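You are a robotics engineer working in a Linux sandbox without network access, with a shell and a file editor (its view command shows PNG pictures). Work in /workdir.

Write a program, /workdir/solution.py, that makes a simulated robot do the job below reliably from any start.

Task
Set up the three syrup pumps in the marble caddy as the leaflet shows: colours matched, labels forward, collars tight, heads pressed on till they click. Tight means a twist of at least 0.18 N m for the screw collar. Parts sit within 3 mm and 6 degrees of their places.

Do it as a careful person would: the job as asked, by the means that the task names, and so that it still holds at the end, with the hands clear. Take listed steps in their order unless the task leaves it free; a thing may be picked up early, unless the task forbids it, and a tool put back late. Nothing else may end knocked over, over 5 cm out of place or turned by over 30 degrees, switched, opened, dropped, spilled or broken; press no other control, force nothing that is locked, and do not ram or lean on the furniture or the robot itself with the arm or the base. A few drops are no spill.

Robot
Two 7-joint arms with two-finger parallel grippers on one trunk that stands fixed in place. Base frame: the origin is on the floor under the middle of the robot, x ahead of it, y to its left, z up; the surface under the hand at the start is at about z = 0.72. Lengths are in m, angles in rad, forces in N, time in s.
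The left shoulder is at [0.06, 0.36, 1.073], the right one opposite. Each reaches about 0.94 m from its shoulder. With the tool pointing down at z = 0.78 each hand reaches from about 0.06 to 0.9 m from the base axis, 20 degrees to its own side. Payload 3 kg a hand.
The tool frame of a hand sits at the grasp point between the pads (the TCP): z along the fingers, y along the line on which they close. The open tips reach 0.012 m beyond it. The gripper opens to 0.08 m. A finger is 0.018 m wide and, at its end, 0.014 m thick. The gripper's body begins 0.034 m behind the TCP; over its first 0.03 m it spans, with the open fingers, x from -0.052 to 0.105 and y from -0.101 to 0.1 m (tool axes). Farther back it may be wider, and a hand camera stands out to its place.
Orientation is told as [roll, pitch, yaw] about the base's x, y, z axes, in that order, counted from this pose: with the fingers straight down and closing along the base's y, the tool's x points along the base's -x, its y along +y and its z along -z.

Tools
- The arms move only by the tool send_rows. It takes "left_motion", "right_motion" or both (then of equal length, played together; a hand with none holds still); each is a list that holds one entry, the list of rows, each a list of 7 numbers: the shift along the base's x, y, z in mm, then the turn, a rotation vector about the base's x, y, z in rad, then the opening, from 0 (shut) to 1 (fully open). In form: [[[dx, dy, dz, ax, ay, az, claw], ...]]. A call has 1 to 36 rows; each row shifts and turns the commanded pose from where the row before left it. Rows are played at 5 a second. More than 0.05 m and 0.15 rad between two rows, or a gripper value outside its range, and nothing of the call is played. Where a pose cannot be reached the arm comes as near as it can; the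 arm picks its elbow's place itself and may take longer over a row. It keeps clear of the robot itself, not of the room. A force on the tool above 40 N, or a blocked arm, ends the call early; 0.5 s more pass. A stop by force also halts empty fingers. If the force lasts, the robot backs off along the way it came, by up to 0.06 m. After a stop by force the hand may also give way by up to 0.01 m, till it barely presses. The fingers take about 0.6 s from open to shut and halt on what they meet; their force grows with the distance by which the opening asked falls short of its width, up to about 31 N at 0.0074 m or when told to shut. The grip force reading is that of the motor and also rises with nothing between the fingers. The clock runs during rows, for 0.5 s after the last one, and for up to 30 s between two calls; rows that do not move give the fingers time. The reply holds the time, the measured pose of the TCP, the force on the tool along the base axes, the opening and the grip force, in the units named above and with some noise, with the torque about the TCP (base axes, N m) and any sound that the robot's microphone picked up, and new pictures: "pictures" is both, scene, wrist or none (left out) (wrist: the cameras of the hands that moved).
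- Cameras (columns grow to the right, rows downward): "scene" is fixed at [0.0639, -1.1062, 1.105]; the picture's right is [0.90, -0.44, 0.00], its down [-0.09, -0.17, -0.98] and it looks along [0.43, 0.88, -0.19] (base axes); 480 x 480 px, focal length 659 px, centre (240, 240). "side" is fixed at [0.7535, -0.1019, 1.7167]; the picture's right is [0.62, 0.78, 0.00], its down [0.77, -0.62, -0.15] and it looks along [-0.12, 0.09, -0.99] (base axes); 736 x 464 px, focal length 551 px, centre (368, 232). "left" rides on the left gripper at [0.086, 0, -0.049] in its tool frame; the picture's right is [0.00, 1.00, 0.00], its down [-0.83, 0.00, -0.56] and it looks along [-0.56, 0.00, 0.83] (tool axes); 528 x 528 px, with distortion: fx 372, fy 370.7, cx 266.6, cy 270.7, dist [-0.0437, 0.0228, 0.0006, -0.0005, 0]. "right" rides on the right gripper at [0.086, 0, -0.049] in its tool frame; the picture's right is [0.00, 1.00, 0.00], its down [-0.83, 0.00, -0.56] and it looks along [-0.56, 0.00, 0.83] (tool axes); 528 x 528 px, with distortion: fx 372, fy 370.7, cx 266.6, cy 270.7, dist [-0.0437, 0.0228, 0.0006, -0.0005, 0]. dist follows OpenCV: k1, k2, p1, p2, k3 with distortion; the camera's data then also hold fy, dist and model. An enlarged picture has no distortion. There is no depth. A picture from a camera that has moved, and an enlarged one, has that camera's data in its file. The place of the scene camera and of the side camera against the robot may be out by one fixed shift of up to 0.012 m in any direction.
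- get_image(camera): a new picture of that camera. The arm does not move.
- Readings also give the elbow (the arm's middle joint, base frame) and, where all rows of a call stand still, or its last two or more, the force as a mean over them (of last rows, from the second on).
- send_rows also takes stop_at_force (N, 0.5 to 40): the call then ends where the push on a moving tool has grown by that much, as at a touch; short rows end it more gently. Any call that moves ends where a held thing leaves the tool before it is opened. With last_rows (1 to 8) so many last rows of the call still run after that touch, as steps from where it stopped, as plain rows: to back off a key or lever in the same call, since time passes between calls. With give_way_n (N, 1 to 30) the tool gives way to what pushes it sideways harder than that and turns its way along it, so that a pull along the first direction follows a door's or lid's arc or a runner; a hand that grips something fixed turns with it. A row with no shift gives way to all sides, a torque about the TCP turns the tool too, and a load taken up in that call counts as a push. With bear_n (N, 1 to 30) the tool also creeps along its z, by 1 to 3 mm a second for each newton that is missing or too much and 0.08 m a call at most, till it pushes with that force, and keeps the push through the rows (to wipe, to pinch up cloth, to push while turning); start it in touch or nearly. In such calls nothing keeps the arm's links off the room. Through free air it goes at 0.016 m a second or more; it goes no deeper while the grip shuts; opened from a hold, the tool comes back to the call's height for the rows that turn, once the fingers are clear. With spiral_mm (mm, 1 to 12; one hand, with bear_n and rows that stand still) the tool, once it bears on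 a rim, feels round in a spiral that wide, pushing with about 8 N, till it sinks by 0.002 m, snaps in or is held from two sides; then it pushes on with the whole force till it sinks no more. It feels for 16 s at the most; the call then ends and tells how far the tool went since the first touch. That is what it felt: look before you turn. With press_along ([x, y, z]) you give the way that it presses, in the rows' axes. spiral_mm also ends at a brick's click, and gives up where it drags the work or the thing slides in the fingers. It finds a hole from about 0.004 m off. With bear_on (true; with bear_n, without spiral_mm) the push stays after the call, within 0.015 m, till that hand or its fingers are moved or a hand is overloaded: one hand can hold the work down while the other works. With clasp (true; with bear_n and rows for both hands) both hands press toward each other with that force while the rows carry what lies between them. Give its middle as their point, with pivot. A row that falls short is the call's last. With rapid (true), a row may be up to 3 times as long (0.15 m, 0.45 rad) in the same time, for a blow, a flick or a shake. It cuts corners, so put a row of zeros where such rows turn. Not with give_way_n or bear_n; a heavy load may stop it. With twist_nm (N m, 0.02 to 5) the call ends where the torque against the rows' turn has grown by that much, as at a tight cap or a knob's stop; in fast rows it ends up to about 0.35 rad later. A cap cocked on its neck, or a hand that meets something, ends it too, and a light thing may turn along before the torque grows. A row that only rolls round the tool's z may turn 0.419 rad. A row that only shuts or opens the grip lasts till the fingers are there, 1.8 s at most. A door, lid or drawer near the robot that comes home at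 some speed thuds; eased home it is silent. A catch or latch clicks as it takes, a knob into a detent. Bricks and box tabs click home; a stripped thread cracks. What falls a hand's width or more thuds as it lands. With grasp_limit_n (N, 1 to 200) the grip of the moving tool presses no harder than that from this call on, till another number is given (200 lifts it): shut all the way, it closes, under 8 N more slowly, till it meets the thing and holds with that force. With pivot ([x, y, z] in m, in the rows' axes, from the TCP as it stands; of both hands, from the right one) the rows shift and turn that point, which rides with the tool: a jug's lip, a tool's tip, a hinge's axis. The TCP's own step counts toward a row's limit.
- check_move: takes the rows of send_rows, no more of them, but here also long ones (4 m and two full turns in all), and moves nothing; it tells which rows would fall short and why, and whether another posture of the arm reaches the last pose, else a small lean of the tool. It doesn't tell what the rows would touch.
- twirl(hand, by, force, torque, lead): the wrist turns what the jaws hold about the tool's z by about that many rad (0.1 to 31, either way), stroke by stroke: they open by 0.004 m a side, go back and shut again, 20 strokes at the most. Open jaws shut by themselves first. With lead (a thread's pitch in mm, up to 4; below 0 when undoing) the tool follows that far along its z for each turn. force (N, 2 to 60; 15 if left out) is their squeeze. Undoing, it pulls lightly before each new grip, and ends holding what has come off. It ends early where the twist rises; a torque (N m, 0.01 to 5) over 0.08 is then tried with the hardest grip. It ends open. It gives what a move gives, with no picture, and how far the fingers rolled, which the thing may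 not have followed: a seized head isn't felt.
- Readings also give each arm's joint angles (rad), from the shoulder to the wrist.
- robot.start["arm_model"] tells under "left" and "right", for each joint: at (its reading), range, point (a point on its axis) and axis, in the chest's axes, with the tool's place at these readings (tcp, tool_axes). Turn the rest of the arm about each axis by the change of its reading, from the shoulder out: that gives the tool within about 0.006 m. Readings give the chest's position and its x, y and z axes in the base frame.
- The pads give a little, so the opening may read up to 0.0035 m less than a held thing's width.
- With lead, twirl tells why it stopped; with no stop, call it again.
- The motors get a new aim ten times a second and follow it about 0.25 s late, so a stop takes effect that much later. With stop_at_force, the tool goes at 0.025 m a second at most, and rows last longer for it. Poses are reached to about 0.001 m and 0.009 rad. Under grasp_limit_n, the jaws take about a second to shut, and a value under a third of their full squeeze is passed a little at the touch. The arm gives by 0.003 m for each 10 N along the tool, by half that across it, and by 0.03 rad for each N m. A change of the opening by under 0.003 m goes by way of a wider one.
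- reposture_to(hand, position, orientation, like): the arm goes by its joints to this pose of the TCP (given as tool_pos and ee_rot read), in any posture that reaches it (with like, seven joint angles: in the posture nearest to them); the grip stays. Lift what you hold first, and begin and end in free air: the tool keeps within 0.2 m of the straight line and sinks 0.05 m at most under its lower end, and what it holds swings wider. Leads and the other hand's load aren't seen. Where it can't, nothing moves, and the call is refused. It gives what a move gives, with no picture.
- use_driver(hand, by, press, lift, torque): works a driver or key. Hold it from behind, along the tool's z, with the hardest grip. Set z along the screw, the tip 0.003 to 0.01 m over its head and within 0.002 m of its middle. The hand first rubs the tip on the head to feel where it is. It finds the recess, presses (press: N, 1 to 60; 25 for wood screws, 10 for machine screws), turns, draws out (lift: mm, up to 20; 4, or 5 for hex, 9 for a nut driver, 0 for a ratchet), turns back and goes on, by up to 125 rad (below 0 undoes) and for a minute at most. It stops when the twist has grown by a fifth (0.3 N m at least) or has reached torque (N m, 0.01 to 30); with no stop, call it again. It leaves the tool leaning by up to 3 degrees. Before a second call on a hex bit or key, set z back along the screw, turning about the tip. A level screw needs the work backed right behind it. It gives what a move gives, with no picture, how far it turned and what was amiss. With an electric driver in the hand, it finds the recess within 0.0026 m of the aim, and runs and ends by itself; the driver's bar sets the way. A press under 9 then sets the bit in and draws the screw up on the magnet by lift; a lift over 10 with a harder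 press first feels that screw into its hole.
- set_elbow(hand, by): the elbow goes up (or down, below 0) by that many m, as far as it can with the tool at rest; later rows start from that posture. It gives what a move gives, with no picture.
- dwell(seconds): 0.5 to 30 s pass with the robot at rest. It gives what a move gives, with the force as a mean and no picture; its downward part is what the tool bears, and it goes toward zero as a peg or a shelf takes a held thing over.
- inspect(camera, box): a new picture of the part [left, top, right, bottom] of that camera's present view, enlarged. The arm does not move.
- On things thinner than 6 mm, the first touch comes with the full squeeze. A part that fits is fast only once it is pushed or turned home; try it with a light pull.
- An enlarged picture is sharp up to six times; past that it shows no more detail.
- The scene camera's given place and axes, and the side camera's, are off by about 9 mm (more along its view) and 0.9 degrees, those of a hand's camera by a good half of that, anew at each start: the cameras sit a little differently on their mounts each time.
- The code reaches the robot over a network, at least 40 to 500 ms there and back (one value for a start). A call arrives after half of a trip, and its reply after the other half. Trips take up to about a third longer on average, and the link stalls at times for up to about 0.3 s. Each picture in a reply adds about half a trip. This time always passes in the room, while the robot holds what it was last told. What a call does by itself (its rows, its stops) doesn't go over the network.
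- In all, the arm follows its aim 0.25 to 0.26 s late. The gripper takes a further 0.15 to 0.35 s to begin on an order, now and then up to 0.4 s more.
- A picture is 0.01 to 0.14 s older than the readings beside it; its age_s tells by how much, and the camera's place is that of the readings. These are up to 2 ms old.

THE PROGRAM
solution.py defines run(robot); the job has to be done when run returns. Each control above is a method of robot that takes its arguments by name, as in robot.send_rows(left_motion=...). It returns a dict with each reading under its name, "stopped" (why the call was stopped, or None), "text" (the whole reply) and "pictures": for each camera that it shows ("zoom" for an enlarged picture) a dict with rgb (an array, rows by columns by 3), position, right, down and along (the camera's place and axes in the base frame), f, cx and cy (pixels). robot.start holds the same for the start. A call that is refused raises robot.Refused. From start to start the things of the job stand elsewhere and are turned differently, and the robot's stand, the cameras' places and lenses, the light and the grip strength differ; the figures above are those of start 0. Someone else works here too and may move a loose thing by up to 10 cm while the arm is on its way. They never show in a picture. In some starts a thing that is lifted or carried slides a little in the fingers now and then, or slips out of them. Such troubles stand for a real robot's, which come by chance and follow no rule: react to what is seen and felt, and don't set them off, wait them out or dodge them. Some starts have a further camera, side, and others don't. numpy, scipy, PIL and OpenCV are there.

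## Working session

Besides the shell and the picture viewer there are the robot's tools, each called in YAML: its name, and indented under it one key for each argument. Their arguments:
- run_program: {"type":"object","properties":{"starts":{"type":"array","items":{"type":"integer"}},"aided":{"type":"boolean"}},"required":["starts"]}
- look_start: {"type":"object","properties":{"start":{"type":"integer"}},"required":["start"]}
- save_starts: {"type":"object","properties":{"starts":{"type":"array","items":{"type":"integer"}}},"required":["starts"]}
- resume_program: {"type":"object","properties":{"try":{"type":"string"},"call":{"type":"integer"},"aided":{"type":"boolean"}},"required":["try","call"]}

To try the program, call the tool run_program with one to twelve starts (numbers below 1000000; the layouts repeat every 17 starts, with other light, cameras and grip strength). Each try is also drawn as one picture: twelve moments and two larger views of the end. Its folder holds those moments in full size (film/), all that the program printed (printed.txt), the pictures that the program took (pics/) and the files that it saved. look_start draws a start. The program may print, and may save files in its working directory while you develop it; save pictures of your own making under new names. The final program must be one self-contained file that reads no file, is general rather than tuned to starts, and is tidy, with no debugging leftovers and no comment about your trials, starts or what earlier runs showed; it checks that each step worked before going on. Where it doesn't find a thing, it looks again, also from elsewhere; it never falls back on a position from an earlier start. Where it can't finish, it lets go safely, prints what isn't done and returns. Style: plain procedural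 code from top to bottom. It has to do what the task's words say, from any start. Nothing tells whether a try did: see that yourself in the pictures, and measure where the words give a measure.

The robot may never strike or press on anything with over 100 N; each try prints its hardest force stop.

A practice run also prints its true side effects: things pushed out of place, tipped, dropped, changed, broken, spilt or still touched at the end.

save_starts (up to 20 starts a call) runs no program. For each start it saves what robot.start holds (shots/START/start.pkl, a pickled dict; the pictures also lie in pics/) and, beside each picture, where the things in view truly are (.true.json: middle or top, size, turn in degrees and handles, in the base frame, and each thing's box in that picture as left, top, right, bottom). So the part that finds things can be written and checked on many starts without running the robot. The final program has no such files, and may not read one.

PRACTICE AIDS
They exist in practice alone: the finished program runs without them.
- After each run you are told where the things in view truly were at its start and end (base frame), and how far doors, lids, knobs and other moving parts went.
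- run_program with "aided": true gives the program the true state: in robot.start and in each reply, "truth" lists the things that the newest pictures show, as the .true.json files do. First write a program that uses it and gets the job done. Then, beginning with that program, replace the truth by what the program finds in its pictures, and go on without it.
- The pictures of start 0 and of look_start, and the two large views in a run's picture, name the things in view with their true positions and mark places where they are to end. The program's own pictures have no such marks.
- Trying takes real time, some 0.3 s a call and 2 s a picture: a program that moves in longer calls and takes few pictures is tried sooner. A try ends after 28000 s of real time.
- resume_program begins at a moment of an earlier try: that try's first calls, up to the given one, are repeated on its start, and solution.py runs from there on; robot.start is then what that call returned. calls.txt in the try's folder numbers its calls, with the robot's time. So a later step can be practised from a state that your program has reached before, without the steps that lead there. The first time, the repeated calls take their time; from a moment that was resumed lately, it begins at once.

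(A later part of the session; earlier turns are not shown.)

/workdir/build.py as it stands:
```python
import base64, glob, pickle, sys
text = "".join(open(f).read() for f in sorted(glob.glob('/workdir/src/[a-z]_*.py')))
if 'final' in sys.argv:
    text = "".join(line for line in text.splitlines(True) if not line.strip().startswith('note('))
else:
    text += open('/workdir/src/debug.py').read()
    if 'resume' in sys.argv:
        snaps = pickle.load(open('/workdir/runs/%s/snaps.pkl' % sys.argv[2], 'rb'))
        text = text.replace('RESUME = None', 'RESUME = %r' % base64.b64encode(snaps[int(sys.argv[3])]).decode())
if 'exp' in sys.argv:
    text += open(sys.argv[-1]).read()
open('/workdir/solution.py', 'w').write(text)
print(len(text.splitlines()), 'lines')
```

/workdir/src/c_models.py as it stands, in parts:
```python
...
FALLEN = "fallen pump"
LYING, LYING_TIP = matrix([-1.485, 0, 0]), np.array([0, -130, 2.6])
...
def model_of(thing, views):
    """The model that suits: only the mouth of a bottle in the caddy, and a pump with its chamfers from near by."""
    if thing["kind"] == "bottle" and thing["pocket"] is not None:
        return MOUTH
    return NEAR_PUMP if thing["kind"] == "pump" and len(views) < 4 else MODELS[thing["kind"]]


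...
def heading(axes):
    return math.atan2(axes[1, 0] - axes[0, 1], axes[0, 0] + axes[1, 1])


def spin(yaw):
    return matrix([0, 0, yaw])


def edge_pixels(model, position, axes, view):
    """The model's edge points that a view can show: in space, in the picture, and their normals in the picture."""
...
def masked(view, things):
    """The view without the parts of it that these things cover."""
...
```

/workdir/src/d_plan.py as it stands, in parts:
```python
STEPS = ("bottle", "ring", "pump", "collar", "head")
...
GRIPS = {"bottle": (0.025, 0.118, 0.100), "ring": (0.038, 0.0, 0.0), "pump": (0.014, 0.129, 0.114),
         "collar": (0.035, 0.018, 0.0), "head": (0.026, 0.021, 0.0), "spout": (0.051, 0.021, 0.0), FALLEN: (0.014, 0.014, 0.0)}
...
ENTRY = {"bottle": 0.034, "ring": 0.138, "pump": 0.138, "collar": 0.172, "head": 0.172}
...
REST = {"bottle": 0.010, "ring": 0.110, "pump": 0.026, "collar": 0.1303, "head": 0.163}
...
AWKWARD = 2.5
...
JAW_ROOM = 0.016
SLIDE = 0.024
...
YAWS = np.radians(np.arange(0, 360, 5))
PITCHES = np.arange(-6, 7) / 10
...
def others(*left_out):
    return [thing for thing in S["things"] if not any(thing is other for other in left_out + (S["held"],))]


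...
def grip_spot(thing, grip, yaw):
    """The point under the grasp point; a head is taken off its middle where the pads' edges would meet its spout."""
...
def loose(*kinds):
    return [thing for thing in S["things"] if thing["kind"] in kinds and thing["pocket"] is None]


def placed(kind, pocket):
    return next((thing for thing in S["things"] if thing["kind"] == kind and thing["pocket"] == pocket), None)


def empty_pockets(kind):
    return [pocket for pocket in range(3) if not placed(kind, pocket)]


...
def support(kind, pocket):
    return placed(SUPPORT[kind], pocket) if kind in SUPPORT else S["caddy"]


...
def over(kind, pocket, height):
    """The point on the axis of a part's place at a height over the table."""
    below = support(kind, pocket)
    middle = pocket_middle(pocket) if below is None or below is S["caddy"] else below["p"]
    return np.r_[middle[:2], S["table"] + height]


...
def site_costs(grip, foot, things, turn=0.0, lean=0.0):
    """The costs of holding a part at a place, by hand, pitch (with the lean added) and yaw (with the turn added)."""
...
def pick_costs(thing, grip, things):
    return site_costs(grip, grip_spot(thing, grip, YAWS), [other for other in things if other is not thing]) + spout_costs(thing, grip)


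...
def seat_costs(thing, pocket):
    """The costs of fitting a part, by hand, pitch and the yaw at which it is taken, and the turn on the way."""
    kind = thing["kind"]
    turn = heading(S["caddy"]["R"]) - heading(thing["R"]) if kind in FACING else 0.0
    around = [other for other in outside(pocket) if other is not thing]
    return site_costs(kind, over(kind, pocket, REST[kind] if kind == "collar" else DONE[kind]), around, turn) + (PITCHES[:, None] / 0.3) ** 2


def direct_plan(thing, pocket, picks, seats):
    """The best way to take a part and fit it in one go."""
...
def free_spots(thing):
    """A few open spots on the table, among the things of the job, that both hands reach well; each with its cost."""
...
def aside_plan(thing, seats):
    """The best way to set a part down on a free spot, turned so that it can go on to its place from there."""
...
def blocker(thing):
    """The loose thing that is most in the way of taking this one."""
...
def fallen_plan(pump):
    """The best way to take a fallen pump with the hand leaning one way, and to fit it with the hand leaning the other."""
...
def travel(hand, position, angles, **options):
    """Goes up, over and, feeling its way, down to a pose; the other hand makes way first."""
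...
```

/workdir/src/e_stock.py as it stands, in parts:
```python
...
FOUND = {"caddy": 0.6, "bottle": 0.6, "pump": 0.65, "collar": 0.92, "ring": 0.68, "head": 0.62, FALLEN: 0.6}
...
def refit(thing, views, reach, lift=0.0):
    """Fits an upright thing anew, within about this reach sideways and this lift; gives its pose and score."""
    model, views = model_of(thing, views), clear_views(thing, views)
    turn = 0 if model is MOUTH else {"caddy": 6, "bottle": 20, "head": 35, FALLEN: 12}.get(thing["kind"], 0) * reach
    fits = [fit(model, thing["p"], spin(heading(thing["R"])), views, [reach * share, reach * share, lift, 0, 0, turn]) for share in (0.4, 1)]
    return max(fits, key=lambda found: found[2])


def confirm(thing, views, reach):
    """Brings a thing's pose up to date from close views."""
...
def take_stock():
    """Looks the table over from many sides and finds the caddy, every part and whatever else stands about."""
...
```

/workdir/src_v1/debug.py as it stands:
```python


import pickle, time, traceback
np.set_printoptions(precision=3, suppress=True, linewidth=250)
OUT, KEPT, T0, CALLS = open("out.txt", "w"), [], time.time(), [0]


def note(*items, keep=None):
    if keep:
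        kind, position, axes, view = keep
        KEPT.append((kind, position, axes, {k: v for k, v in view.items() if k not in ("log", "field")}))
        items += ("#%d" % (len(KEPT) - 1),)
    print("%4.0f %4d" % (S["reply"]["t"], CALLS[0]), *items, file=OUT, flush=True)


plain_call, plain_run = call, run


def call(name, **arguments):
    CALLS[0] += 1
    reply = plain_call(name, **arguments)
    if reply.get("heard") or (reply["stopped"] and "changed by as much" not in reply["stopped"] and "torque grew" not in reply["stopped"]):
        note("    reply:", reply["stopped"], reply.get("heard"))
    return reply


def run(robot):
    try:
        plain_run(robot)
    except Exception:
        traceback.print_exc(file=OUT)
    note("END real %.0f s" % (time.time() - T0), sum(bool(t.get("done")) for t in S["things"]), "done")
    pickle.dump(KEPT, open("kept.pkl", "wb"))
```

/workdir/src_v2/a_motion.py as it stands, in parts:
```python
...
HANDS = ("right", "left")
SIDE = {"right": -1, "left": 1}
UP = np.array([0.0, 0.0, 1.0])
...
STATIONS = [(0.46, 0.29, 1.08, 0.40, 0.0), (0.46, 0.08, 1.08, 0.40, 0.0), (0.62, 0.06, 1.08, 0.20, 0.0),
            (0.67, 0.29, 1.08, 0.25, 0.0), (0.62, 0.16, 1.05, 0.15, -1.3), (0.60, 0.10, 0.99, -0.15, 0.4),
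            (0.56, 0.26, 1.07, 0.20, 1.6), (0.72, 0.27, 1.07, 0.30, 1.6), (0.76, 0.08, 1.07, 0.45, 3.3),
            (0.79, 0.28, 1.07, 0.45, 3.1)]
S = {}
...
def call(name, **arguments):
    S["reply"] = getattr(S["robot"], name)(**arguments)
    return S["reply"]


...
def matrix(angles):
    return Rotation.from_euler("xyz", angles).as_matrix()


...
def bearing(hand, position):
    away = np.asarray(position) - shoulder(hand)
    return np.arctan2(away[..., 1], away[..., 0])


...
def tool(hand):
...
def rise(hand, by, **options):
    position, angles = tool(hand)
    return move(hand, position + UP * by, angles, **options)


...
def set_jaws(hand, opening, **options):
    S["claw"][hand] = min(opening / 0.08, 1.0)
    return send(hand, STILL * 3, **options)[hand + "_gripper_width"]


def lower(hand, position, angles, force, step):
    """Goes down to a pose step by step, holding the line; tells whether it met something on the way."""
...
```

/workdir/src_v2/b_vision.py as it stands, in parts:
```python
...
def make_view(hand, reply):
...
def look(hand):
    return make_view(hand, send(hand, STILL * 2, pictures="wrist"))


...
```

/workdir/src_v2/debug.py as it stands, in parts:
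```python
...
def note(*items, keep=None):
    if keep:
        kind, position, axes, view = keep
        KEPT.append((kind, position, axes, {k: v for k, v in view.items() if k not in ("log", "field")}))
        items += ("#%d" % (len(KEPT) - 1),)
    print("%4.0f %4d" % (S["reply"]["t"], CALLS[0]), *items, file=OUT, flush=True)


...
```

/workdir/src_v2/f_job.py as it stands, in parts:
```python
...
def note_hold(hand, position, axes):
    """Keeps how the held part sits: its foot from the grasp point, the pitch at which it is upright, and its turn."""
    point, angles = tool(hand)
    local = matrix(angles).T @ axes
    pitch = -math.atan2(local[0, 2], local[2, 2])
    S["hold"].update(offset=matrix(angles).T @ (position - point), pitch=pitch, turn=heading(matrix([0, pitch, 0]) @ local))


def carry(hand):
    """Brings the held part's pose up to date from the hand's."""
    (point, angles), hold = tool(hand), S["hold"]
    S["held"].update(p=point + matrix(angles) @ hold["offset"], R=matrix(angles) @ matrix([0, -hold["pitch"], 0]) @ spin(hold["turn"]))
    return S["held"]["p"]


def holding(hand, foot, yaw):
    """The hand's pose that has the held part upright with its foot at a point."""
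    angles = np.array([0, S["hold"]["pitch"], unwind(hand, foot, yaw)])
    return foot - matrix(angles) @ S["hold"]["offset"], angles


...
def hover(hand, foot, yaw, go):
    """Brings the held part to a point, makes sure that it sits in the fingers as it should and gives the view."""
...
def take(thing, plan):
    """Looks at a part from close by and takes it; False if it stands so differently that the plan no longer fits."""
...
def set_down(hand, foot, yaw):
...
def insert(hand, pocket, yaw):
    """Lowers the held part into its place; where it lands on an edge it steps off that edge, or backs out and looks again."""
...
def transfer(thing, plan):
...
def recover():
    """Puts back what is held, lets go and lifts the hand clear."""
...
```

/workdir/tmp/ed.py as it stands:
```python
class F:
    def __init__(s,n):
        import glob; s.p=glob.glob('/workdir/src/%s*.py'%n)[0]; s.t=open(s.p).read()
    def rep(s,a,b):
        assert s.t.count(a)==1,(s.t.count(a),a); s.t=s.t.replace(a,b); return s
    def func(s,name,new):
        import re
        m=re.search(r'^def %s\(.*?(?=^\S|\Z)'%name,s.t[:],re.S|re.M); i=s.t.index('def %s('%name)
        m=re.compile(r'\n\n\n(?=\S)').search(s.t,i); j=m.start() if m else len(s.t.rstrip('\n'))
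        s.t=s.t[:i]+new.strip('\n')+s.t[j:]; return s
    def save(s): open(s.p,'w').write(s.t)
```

```bash
cd /workdir && python - <<'E'
import sys; sys.path.insert(0,'/workdir/tmp')
from ed import F
f=F('d_')
f.rep('''FACING = ("bottle", "head")
''','''FACING = ("bottle", "head")
FASTENED = ("collar", "head")
''')
f.func('next_transfer','''
def standing_plan(kind):
    """The part of this kind that goes next, and how: first to the place that is hardest to get at."""
    parts, pockets = loose(kind), empty_pockets(kind)
    picks = [pick_costs(part, kind, others()) for part in parts]
    seats = {(i, pocket): seat_costs(part, pocket) for i, part in enumerate(parts) for pocket in pockets
             if part["colour"] in (None, S["colours"][pocket])}
    plans = {(i, pocket): direct_plan(parts[i], pocket, picks[i], costs) for (i, pocket), costs in seats.items()}
    pairings = [list(enumerate(order)) for order in itertools.permutations(pockets) if all(pair in plans for pair in enumerate(order))]
    pairs = min(pairings, key=lambda pairing: sum(min(plans[pair]["cost"], 20) for pair in pairing))
    i, pocket = max(pairs, key=lambda pair: min(seats[pair].min(), 20) - min(picks[pair[0]].min(), 30))
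    part, plan = parts[i], plans[i, pocket]
    if plan["cost"] > AWKWARD and kind != "pump" and part["moves"] < 3:
        aside = aside_plan(part, seats[i, pocket])
        plan = aside if aside["cost"] + 1 < plan["cost"] else plan
    return part, plan


def next_transfer(kind):
    """The next part to move for this step, and how; where there is no room, what is in the way goes aside."""
    part, plan = fallen_plan(loose(FALLEN)[0]) if loose(FALLEN) else standing_plan(kind)
    in_the_way = plan["cost"] == np.inf and blocker(part)
    return (in_the_way, aside_plan(in_the_way, seat_costs(in_the_way, 1))) if in_the_way else (part, plan)
''')
f.rep('''    return min(plans, key=lambda plan: plan["cost"])


def standing_plan''','''    return pump, min(plans, key=lambda plan: plan["cost"])


def standing_plan''')
f.rep('''fallen_plan(loose(FALLEN)[0]) if loose(FALLEN) else''','''fallen_plan(loose(FALLEN)[0]) if kind == "pump" and loose(FALLEN) else''')
f.save()

f=F('e_')
f.rep("FALLEN: 0.6}","FALLEN: 0.85}")
f.rep('''def find(kind, number, views):''','''def new_thing(kind, position, axes, pocket=None):
    return {"kind": kind, "p": position, "R": axes, "pocket": pocket, "colour": None, "moves": 0, "fast": False}


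def find(kind, number, views):''')
f.rep('''            thing = {"kind": kind, "p": position, "R": axes, "pocket": None, "colour": None, "moves": 0}
            position, axes, score = refit(thing, views, 0.003, 0.001)
            fits.append((score, dict(thing, p=np.r_[position[:2], z], R=axes)))
''','''            position, axes, score = refit(new_thing(kind, position, axes), views, 0.003, 0.001)
            fits.append((score, new_thing(kind, np.r_[position[:2], z], axes)))
''')
f.rep('''def middle_of(''','''def find_in_place(kind, views):
    """Adds a dropped part that has fallen into an empty place; tells whether there is one."""
    for pocket in empty_pockets(kind):
        thing = new_thing(kind, over(kind, pocket, REST[kind]), S["caddy"]["R"], pocket)
        note("  in place", kind, pocket, "%.2f" % refit(thing, views, 0.002, 0.001)[2])
        if support(kind, pocket) and refit(thing, views, 0.002, 0.001)[2] > FOUND[kind]:
            S["things"].append(thing)
            return True
    return False


def middle_of(''')
f.rep('''        if missing and (kind != "pump" or find(FALLEN, missing, views[::2])):
''','''        if missing and kind == "pump":
            missing = find(FALLEN, missing, views[::2])
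        if missing > 1 or (missing and not find_in_place(kind, views[::2])):
''')
f.save()

f=F('f_')
f.rep('''    S.update(held=thing, hold={"grip": grip, "origin": (thing["p"], yaw)})
    note_hold(hand, thing["p"], thing["R"])
    S["hold"]["offset"][1] = (thing["p"] - point) @ spin(yaw)[:, 1]
    rise(hand, 0.11 if kind == "pump" else 0.02, rest=1, stop_at_force=10)
''','''    S.update(held=thing, hold={"grip": grip, "origin": (point, angles)})
    off_middle = (thing["p"] - point) @ spin(yaw)[:, 1]
    if kind == FALLEN:
        thing.update(kind="pump", p=thing["p"] + thing["R"] @ LYING_TIP / 1000, R=thing["R"] @ LYING)
    note_hold(hand, thing["p"], thing["R"])
    S["hold"]["offset"][1] = off_middle
    rise(hand, LIFT.get(kind, 0.02), rest=1, stop_at_force=10)
''')
f.rep('''SLEEVES =''','''LIFT = {"pump": 0.11}
SLEEVES =''')
f.rep('''    travel(hand, *holding(hand, foot + UP * (0.105 if thing["kind"] == "pump" else 0.02), yaw))
''','''    travel(hand, *holding(hand, foot + UP * 0.02, yaw))
''')
f.rep('''        views.append(masked(hover(hand, over(kind, pocket, ENTRY[kind] + gap), yaw, go), [thing]))
        confirm(support(kind, pocket), views, 0.002)
''','''        view = masked(hover(hand, over(kind, pocket, ENTRY[kind] + gap), yaw, go), [thing])
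        note("  shown", len(edge_pixels(model_of(below, [view]), below["p"], below["R"], view)[0]))
        if len(edge_pixels(model_of(below, [view]), below["p"], below["R"], view)[0]) > 35:
            views.append(view)
            confirm(below, views, 0.002)
''')
f.rep('''    thing, views = S["held"], []
    kind = thing["kind"]
''','''    thing, views = S["held"], []
    kind = thing["kind"]
    below = support(kind, pocket)
''')
f.rep('''    thing.update(pocket=pocket, done=kind not in ("collar", "head"))
''','''    thing["pocket"] = pocket
''')
f.rep('''            for thing in filter(None, [placed(kind, pocket) for pocket in range(3)]):
                if not thing["done"]:
                    (tighten if kind == "collar" else press_on)(thing)
                    thing["done"] = True
            if not loose(kind):
''','''            for pocket in range(3):
                if placed(kind, pocket) and not is_done(kind, pocket):
                    (tighten if kind == "collar" else press_on)(placed(kind, pocket))
                    placed(kind, pocket)["fast"] = True
            if not empty_pockets(kind):
''')
f.rep('''def do_job():''','''def is_done(kind, pocket):
    return placed(kind, pocket) and (kind not in FASTENED or placed(kind, pocket)["fast"])


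def do_job():''')
f.rep('''        carry(hand)
        set_down(hand, *S["hold"]["origin"])
''','''        point, angles = S["hold"]["origin"]
        carry(hand)
        travel(hand, point + UP * (LIFT.get(S["hold"]["grip"], 0.02) + SLIDE), angles)
        lower(hand, point, angles, 3.5, 0.008)
''')
f.rep('''        if not (placed(kind, pocket) or {}).get("done"):''','''        if not is_done(kind, pocket):''')
f.save()
f=F('debug')
f.rep('''sum(bool(t.get("done")) for t in S["things"])''','''sum(bool(is_done(k, p)) for k in STEPS for p in range(3))''')
f.save()
E
sed -n '/^def is_done/,$p' src/f_job.py
```

```text
def is_done(kind, pocket):
    return placed(kind, pocket) and (kind not in FASTENED or placed(kind, pocket)["fast"])


def do_job():
    take_stock()
    for _ in range(15):
        thing = next_to_clear()
        if not thing:
            break
        transfer(thing, aside_plan(thing, seat_costs(thing, 1)))
    for kind in STEPS:
        for _ in range(20):
            for pocket in range(3):
                if placed(kind, pocket) and not is_done(kind, pocket):
                    (tighten if kind == "collar" else press_on)(placed(kind, pocket))
                    placed(kind, pocket)["fast"] = True
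            if not empty_pockets(kind):
                break
            transfer(*next_transfer(kind))


def recover():
    """Puts back what is held, lets go and lifts the hand clear."""
    hand, thing = S["hand"], S["held"]
    if not hand:
        return
    if thing and look(hand)["width"] > GRIPS[S["hold"]["grip"]][0] - 0.006:
        point, angles = S["hold"]["origin"]
        carry(hand)
        travel(hand, point + UP * (LIFT.get(S["hold"]["grip"], 0.02) + SLIDE), angles)
        lower(hand, point, angles, 3.5, 0.008)
    S["held"] = None
    if S["claw"][hand] == 0:
        set_jaws(hand, S["reply"][hand + "_gripper_width"] + JAW_ROOM)
    rise(hand, max(S["table"] + 0.25 - tool(hand)[0][2], 0.01))


def attempt(*steps):
    """Runs the steps in turn; tells whether they all went through."""
    try:
        for step in steps:
            step()
    except (Trouble, S["robot"].Refused) as trouble:
        print(trouble)
        note("TROUBLE", trouble)
        return False
    return True


def run(robot):
    S.update(robot=robot, reply=robot.start, claw=dict.fromkeys(HANDS, 1.0), hand="left", held=None, hold=None,
             mount=dict.fromkeys(HANDS, np.zeros(6)), table=0.72, things=[], caddy=None, colours=None,
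             clutter=np.zeros((0, 3)), extent=None)
    for _ in range(ROUNDS):
        if attempt(do_job):
            break
        attempt(recover) or attempt(recover)
    attempt(park)
    for kind, pocket in itertools.product(STEPS, range(3)):
        if not is_done(kind, pocket):
            print("not done: the %s in pocket %d" % (kind, pocket + 1))
```

```bash
cd /workdir && python - <<'E'
import sys; sys.path.insert(0,'/workdir/tmp')
from ed import F
f=F('e_')
f.rep("AREA = (0.28, 1.0, -0.55, 0.5)","AREA = (0.24, 1.0, -0.55, 0.5)")
f.func('survey','''
def survey():
    """Takes a pair of pictures at each station with each hand; the stations are shifted from one survey to the next."""
    views, (ahead, aside, turn) = [], STATION_SHIFTS[S["surveys"] % len(STATION_SHIFTS)]
    S["surveys"] += 1
    for hand in HANDS:
        S["claw"][hand] = 1.0
        for (x, y, z, pitch, yaw), shift in itertools.product(STATIONS, (-0.015, 0.015)):
            angles = np.array([0, pitch, -SIDE[hand] * (yaw + turn)])
            position = np.array([x + ahead, (y + aside) * SIDE[hand], z]) + matrix(angles)[:, 1] * shift
            go = move if S["hand"] == hand else travel
            views.append(make_view(hand, go(hand, position, angles, rest=3, pictures="wrist")))
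    return views
''')
f.save()
f=F('a_')
f.rep('''(0.79, 0.28, 1.07, 0.45, 3.1)]
''','''(0.79, 0.28, 1.07, 0.45, 3.1)]
STATION_SHIFTS = [(0, 0, 0), (-0.02, 0.02, -0.1), (-0.05, -0.03, -0.3), (0.01, 0.06, 0.1)]
''')
f.save()
f=F('f_')
f.rep("clutter=np.zeros((0, 3)), extent=None)","clutter=np.zeros((0, 3)), extent=None, surveys=0)")
f.func('recover','''
def still_holding():
    return S["held"] and look(S["hand"])["width"] > GRIPS[S["hold"]["grip"]][0] - 0.006


def put_back():
    if still_holding():
        hand, (point, angles) = S["hand"], S["hold"]["origin"]
        carry(hand)
        travel(hand, point + UP * (LIFT.get(S["hold"]["grip"], 0.02) + SLIDE), angles)
        lower(hand, point, angles, 3.5, 0.008)


def put_aside():
    if still_holding():
        carry(S["hand"])
        set_down(S["hand"], free_spots(S["held"])[0][0], tool(S["hand"])[1][2])


def withdraw():
    """Lets go and lifts the hand clear."""
    hand, S["held"] = S["hand"], None
    if hand:
        if S["claw"][hand] == 0:
            set_jaws(hand, S["reply"][hand + "_gripper_width"] + JAW_ROOM)
        rise(hand, max(S["table"] + 0.25 - tool(hand)[0][2], 0.01))
''')
f.func('attempt','''
def attempt(step):
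    """Runs a step; tells whether it went through."""
    try:
        step()
    except (Trouble, S["robot"].Refused) as trouble:
        print(trouble)
        note("TROUBLE", trouble)
        return False
    return True
''')
f.rep('''        attempt(recover) or attempt(recover)
''','''        if not attempt(put_back):
            attempt(put_aside)
        attempt(withdraw)
''')
f.save()
f=F('debug')
f.t=f.t.replace('take_stock, recover','take_stock, put_back').replace('def recover():','def put_back():')
f.save()
E
cat > tmp/x2.py <<'E'


def drop_part(thing, rng):
    kind = thing["kind"]
    picks = pick_costs(thing, kind, others()) + (PITCHES[:, None] / 0.3) ** 2
    h, i, j = np.unravel_index(picks.argmin(), picks.shape)
    plan = {"hand": HANDS[h], "pitch": PITCHES[i], "grip": kind, "pick_yaw": YAWS[j]}
    if not (take(thing, plan) or take(thing, plan)):
        return
    hand = HANDS[h]
    spot = free_spots(dict(thing, kind="bottle", p=np.array([0.45, 0, 0.72])))[0][0]
    way = spin(rng.uniform(0, 6.28))[:, 0]
    position, angles = holding(hand, spot + UP * 0.06, bearing(hand, spot))
    travel(hand, position, angles)
    S["claw"][hand] = (S["reply"][hand + "_gripper_width"] + 0.006) / 0.08
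    call("send_rows", **{hand + "_motion": [[[*(way * 3).tolist(), 0, 0, 0, 0.0 if n < 1 else S["claw"][hand]] for n in range(7)]]}, pictures="none")
    call("dwell", seconds=2.0)
    S["held"] = None
    thing.update(p=spot, R=np.eye(3), kind="bottle", pocket=7)


def odd_grip(head, grip, low, high):
    along = abs(np.cos(YAWS - heading(head["R"])))
    picks = site_costs(grip, grip_spot(head, grip, YAWS), others(head)) + np.where((along > low) & (along < high), 0, np.inf)
    h, i, j = np.unravel_index(picks.argmin(), picks.shape)
    note("ODD", grip, along[j])
    if picks.min() < 6:
        transfer(head, {"cost": 0, "hand": HANDS[h], "pitch": PITCHES[i], "grip": grip, "pick_yaw": YAWS[j], "place_yaw": YAWS[j], "spot": head["p"].copy()})


def do_job():
    take_stock()
    rng = np.random.default_rng(int(S["reply"]["t"] * 100))
    if not S.get("tested"):
        S["tested"] = True
        for head, (grip, low, high) in zip(loose("head"), (("spout", 0.97, 0.99), ("spout", 0.99, 1.1), ("head", 0.79, 0.84))):
            odd_grip(head, grip, low, high)
    while loose("bottle"):
        transfer(*next_transfer("bottle"))
    if not S.get("dropped"):
        S["dropped"] = True
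        for thing in loose("pump")[:2]:
            drop_part(thing, rng)
        S["things"] = [thing for thing in S["things"] if thing["pocket"] != 7]
        take_stock()
    while loose(FALLEN):
        transfer(*next_transfer("pump"))
E
python build.py exp tmp/x2.py
```

```text
1668 lines
```

run_program:
  starts: [0,8,15,5]
  aided: true

```text
start 0: the program ran to its end; ended at 877 s after 336 calls; force stops 0; side effects: none; picture: runs/029_start0/film.png
truly, at the start (base frame, m): marble syrup caddy middle [0.655, -0.055, 0.737], turned -90.0 degrees; square chocolate bottle middle [0.67, 0.138, 0.784], turned 92.0 degrees; brown neck ring middle [0.467, -0.108, 0.724], turned -105.0 degrees; syrup pump middle [0.58, 0.203, 0.801], turned -90.0 degrees; square caramel bottle middle [0.754, 0.022, 0.784], turned 0.0 degrees; orange neck ring middle [0.54, -0.068, 0.724], turned -141.0 degrees; syrup pump middle [0.645, 0.203, 0.801], turned -90.0 degrees; square vanilla bottle middle [0.503, 0.114, 0.784], turned 60.0 degrees; yellow neck ring middle [0.775, -0.147, 0.724], turned 0.0 degrees; syrup pump middle [0.71, 0.203, 0.801], turned -90.0 degrees; screw collar middle [0.697, -0.318, 0.729], turned -134.0 degrees; pump head middle [0.591, -0.331, 0.732], turned 15.0 degrees; screw collar middle [0.561, -0.241, 0.729], turned -19.0 degrees; pump head middle [0.459, -0.273, 0.732], turned 94.0 degrees; screw collar middle [0.522, 0.002, 0.729], turned -136.0 degrees; pump head middle [0.673, -0.231, 0.732], turned 18.0 degrees
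truly, at the end (base frame, m): marble syrup caddy middle [0.655, -0.055, 0.737], turned -90.0 degrees; square chocolate bottle middle [0.655, 0.03, 0.794], turned -91.0 degrees; brown neck ring middle [0.467, -0.108, 0.724], turned -105.0 degrees; syrup pump middle [0.655, -0.055, 0.819], turned -92.0 degrees; square caramel bottle middle [0.655, -0.055, 0.794], turned -88.0 degrees; orange neck ring middle [0.54, -0.068, 0.724], turned -141.0 degrees; syrup pump middle [0.655, 0.03, 0.819], turned 11.0 degrees; square vanilla bottle middle [0.655, -0.139, 0.794], turned -91.0 degrees; yellow neck ring middle [0.775, -0.147, 0.724], turned 0.0 degrees; syrup pump middle [0.71, 0.203, 0.801], turned -90.0 degrees; screw collar middle [0.697, -0.318, 0.729], turned -134.0 degrees; pump head middle [0.591, -0.331, 0.732], turned 15.0 degrees; screw collar middle [0.561, -0.241, 0.729], turned -19.0 degrees; pump head middle [0.46, -0.273, 0.732], turned 94.0 degrees; screw collar middle [0.522, 0.002, 0.729], turned -136.0 degrees; pump head middle [0.673, -0.231, 0.732], turned 18.0 degrees
not done: the ring in pocket 1
not done: the ring in pocket 2
not done: the ring in pocket 3
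not done: the pump in pocket 3
not done: the collar in pocket 1
not done: the collar in pocket 2
not done: the collar in pocket 3
not done: the head in pocket 1
not done: the head in pocket 2
not done: the head in pocket 3

start 8: the program ran to its end; ended at 898 s after 386 calls; force stops 0; side effects: none; picture: runs/029_start8/film.png
truly, at the start (base frame, m): marble syrup caddy middle [0.629, -0.034, 0.737], turned -94.0 degrees; square chocolate bottle middle [0.764, 0.027, 0.784], turned -132.0 degrees; brown neck ring middle [0.52, -0.012, 0.724], turned -66.0 degrees; syrup pump middle [0.497, 0.197, 0.801], turned -91.0 degrees; square caramel bottle middle [0.395, -0.016, 0.784], turned -69.0 degrees; orange neck ring middle [0.63, -0.259, 0.724], turned -22.0 degrees; syrup pump middle [0.562, 0.197, 0.801], turned -91.0 degrees; square vanilla bottle middle [0.408, 0.122, 0.784], turned 117.0 degrees; yellow neck ring middle [0.75, -0.146, 0.724], turned -160.0 degrees; syrup pump middle [0.627, 0.196, 0.801], turned -91.0 degrees; screw collar middle [0.522, -0.197, 0.729], turned 86.0 degrees; pump head middle [0.448, -0.304, 0.732], turned 60.0 degrees; screw collar middle [0.599, -0.344, 0.729], turned 105.0 degrees; pump head middle [0.751, -0.284, 0.732], turned 165.0 degrees; screw collar middle [0.715, -0.353, 0.729], turned 12.0 degrees; pump head middle [0.434, -0.106, 0.732], turned -11.0 degrees
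truly, at the end (base frame, m): marble syrup caddy middle [0.629, -0.034, 0.737], turned -94.0 degrees; square chocolate bottle middle [0.634, 0.051, 0.794], turned -94.0 degrees; brown neck ring middle [0.52, -0.012, 0.724], turned -66.0 degrees; syrup pump middle [0.497, 0.197, 0.801], turned -91.0 degrees; square caramel bottle middle [0.629, -0.035, 0.794], turned -94.0 degrees; orange neck ring middle [0.63, -0.259, 0.724], turned -22.0 degrees; syrup pump middle [0.625, -0.119, 0.819], turned -70.0 degrees; square vanilla bottle middle [0.624, -0.118, 0.794], turned -92.0 degrees; yellow neck ring middle [0.75, -0.146, 0.724], turned -160.0 degrees; syrup pump middle [0.635, 0.052, 0.819], turned 26.0 degrees; screw collar middle [0.522, -0.197, 0.729], turned 86.0 degrees; pump head middle [0.446, -0.304, 0.732], turned 60.0 degrees; screw collar middle [0.599, -0.344, 0.729], turned 105.0 degrees; pump head middle [0.751, -0.284, 0.732], turned 165.0 degrees; screw collar middle [0.715, -0.353, 0.729], turned 12.0 degrees; pump head middle [0.434, -0.106, 0.732], turned -11.0 degrees
not done: the ring in pocket 1
not done: the ring in pocket 2
not done: the ring in pocket 3
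not done: the pump in pocket 2
not done: the collar in pocket 1
not done: the collar in pocket 2
not done: the collar in pocket 3
not done: the head in pocket 1
not done: the head in pocket 2
not done: the head in pocket 3

start 15: the program ran to its end; ended at 1132 s after 456 calls; force stops 0; side effects: none; picture: runs/029_start15/film.png
truly, at the start (base frame, m): marble syrup caddy middle [0.619, -0.014, 0.737], turned -92.0 degrees; square chocolate bottle middle [0.73, 0.031, 0.784], turned 96.0 degrees; brown neck ring middle [0.471, 0.184, 0.724], turned 91.0 degrees; syrup pump middle [0.552, 0.252, 0.801], turned -92.0 degrees; square caramel bottle middle [0.737, -0.036, 0.784], turned 171.0 degrees; orange neck ring middle [0.745, -0.125, 0.724], turned 137.0 degrees; syrup pump middle [0.617, 0.25, 0.801], turned -92.0 degrees; square vanilla bottle middle [0.43, 0.0, 0.784], turned -90.0 degrees; yellow neck ring middle [0.524, 0.044, 0.724], turned 24.0 degrees; syrup pump middle [0.682, 0.247, 0.801], turned -92.0 degrees; screw collar middle [0.672, -0.183, 0.729], turned 17.0 degrees; pump head middle [0.362, -0.054, 0.732], turned -90.0 degrees; screw collar middle [0.765, -0.211, 0.729], turned -157.0 degrees; pump head middle [0.505, -0.172, 0.732], turned 13.0 degrees; screw collar middle [0.605, -0.215, 0.729], turned -90.0 degrees; pump head middle [0.852, -0.299, 0.732], turned 60.0 degrees
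truly, at the end (base frame, m): marble syrup caddy middle [0.619, -0.014, 0.737], turned -92.0 degrees; square chocolate bottle middle [0.622, 0.072, 0.794], turned -91.0 degrees; brown neck ring middle [0.471, 0.184, 0.724], turned 91.0 degrees; syrup pump middle [0.623, 0.072, 0.819], turned -94.0 degrees; square caramel bottle middle [0.619, -0.014, 0.794], turned -91.0 degrees; orange neck ring middle [0.745, -0.125, 0.724], turned 137.0 degrees; syrup pump middle [0.616, 0.25, 0.801], turned -92.0 degrees; square vanilla bottle middle [0.616, -0.099, 0.794], turned -92.0 degrees; yellow neck ring middle [0.524, 0.044, 0.724], turned 24.0 degrees; syrup pump middle [0.617, -0.099, 0.819], turned -17.0 degrees; screw collar middle [0.672, -0.183, 0.729], turned 17.0 degrees; pump head middle [0.363, -0.054, 0.732], turned -90.0 degrees; screw collar middle [0.765, -0.211, 0.729], turned -157.0 degrees; pump head middle [0.504, -0.172, 0.732], turned 13.0 degrees; screw collar middle [0.605, -0.215, 0.729], turned -90.0 degrees; pump head middle [0.852, -0.299, 0.732], turned 60.0 degrees
stopped in row 17 (right hand): the held thing left the tool; the commanded pose is now the measured one
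not done: the ring in pocket 1
not done: the ring in pocket 2
not done: the ring in pocket 3
not done: the pump in pocket 2
not done: the collar in pocket 1
not done: the collar in pocket 2
not done: the collar in pocket 3
not done: the head in pocket 1
not done: the head in pocket 2
not done: the head in pocket 3

start 5: the program ran to its end; ended at 1714 s after 553 calls; force stops 0; side effects: syrups caramel pump on the floor; picture: runs/029_start5/film.png
truly, at the start (base frame, m): marble syrup caddy middle [0.671, -0.056, 0.737], turned -92.0 degrees; square chocolate bottle middle [0.726, 0.124, 0.784], turned 23.0 degrees; brown neck ring middle [0.577, 0.027, 0.724], turned -137.0 degrees; syrup pump middle [0.581, 0.203, 0.801], turned -92.0 degrees; square caramel bottle middle [0.473, 0.169, 0.784], turned 42.0 degrees; orange neck ring middle [0.54, -0.187, 0.724], turned -147.0 degrees; syrup pump middle [0.646, 0.202, 0.801], turned -92.0 degrees; square vanilla bottle middle [0.784, -0.147, 0.784], turned -52.0 degrees; yellow neck ring middle [0.537, -0.278, 0.724], turned -36.0 degrees; syrup pump middle [0.711, 0.2, 0.801], turned -92.0 degrees; screw collar middle [0.474, 0.062, 0.729], turned 11.0 degrees; pump head middle [0.447, -0.269, 0.732], turned -161.0 degrees; screw collar middle [0.701, -0.258, 0.729], turned 13.0 degrees; pump head middle [0.78, -0.298, 0.732], turned 119.0 degrees; screw collar middle [0.759, -0.035, 0.729], turned 90.0 degrees; pump head middle [0.669, -0.359, 0.732], turned -93.0 degrees
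truly, at the end (base frame, m): marble syrup caddy middle [0.671, -0.056, 0.737], turned -92.0 degrees; square chocolate bottle middle [0.674, 0.029, 0.794], turned -92.0 degrees; brown neck ring middle [0.577, 0.027, 0.724], turned -137.0 degrees; syrup pump middle [0.435, -0.032, 0.729], turned -38.0 degrees; square caramel bottle middle [0.672, -0.056, 0.794], turned -91.0 degrees; orange neck ring middle [0.54, -0.187, 0.724], turned -147.0 degrees; syrup pump middle [0.557, 0.694, 0.009], turned 14.0 degrees; square vanilla bottle middle [0.669, -0.141, 0.794], turned -92.0 degrees; yellow neck ring middle [0.537, -0.278, 0.724], turned -36.0 degrees; syrup pump middle [0.711, 0.2, 0.801], turned -92.0 degrees; screw collar middle [0.474, 0.062, 0.729], turned 11.0 degrees; pump head middle [0.448, -0.27, 0.732], turned -163.0 degrees; screw collar middle [0.701, -0.258, 0.729], turned 13.0 degrees; pump head middle [0.779, -0.299, 0.732], turned 118.0 degrees; screw collar middle [0.759, -0.035, 0.729], turned 90.0 degrees; pump head middle [0.67, -0.357, 0.732], turned -93.0 degrees
a pump is not to be seen
a pump is not to be seen
a pump is not to be seen
a pump is not to be seen
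a pump is not to be seen
a pump is not to be seen
not done: the ring in pocket 1
not done: the ring in pocket 2
not done: the ring in pocket 3
not done: the pump in pocket 1
not done: the pump in pocket 2
not done: the pump in pocket 3
not done: the collar in pocket 1
not done: the collar in pocket 2
not done: the collar in pocket 3
not done: the head in pocket 1
not done: the head in pocket 2
not done: the head in pocket 3
```

```bash
cd /workdir && ls && wc -l src/*.py && ls runs | tail -20 && grep -nE "TROUBLE|END|SLID|left the tool" runs/029_start15/out.txt | head -40
```

```text
build.py
mkexp.py
pics
runs
shots
solution.py
src
src_v1
src_v2
start0
tmp
  130 src/a_motion.py
  162 src/b_vision.py
  240 src/c_models.py
  414 src/d_plan.py
   68 src/debug.py
  228 src/e_stock.py
  379 src/f_job.py
 1621 total
024_start59
024_start61
024_start62
025_start61
026_start51
026_start53
026_start54
026_start55
026_start56
026_start57
026_start78
027_start0
027_start15
027_start5
027_start8
028_start55
029_start0
029_start15
029_start5
029_start8
173: 829  325     reply: stopped in row 17 (right hand): the held thing left the tool; the commanded pose is now the measured one thud, thud
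174: 829  325 TROUBLE stopped in row 17 (right hand): the held thing left the tool; the commanded pose is now the measured one
237:1132  456 END real 1363 s cpu 303 5 done
```

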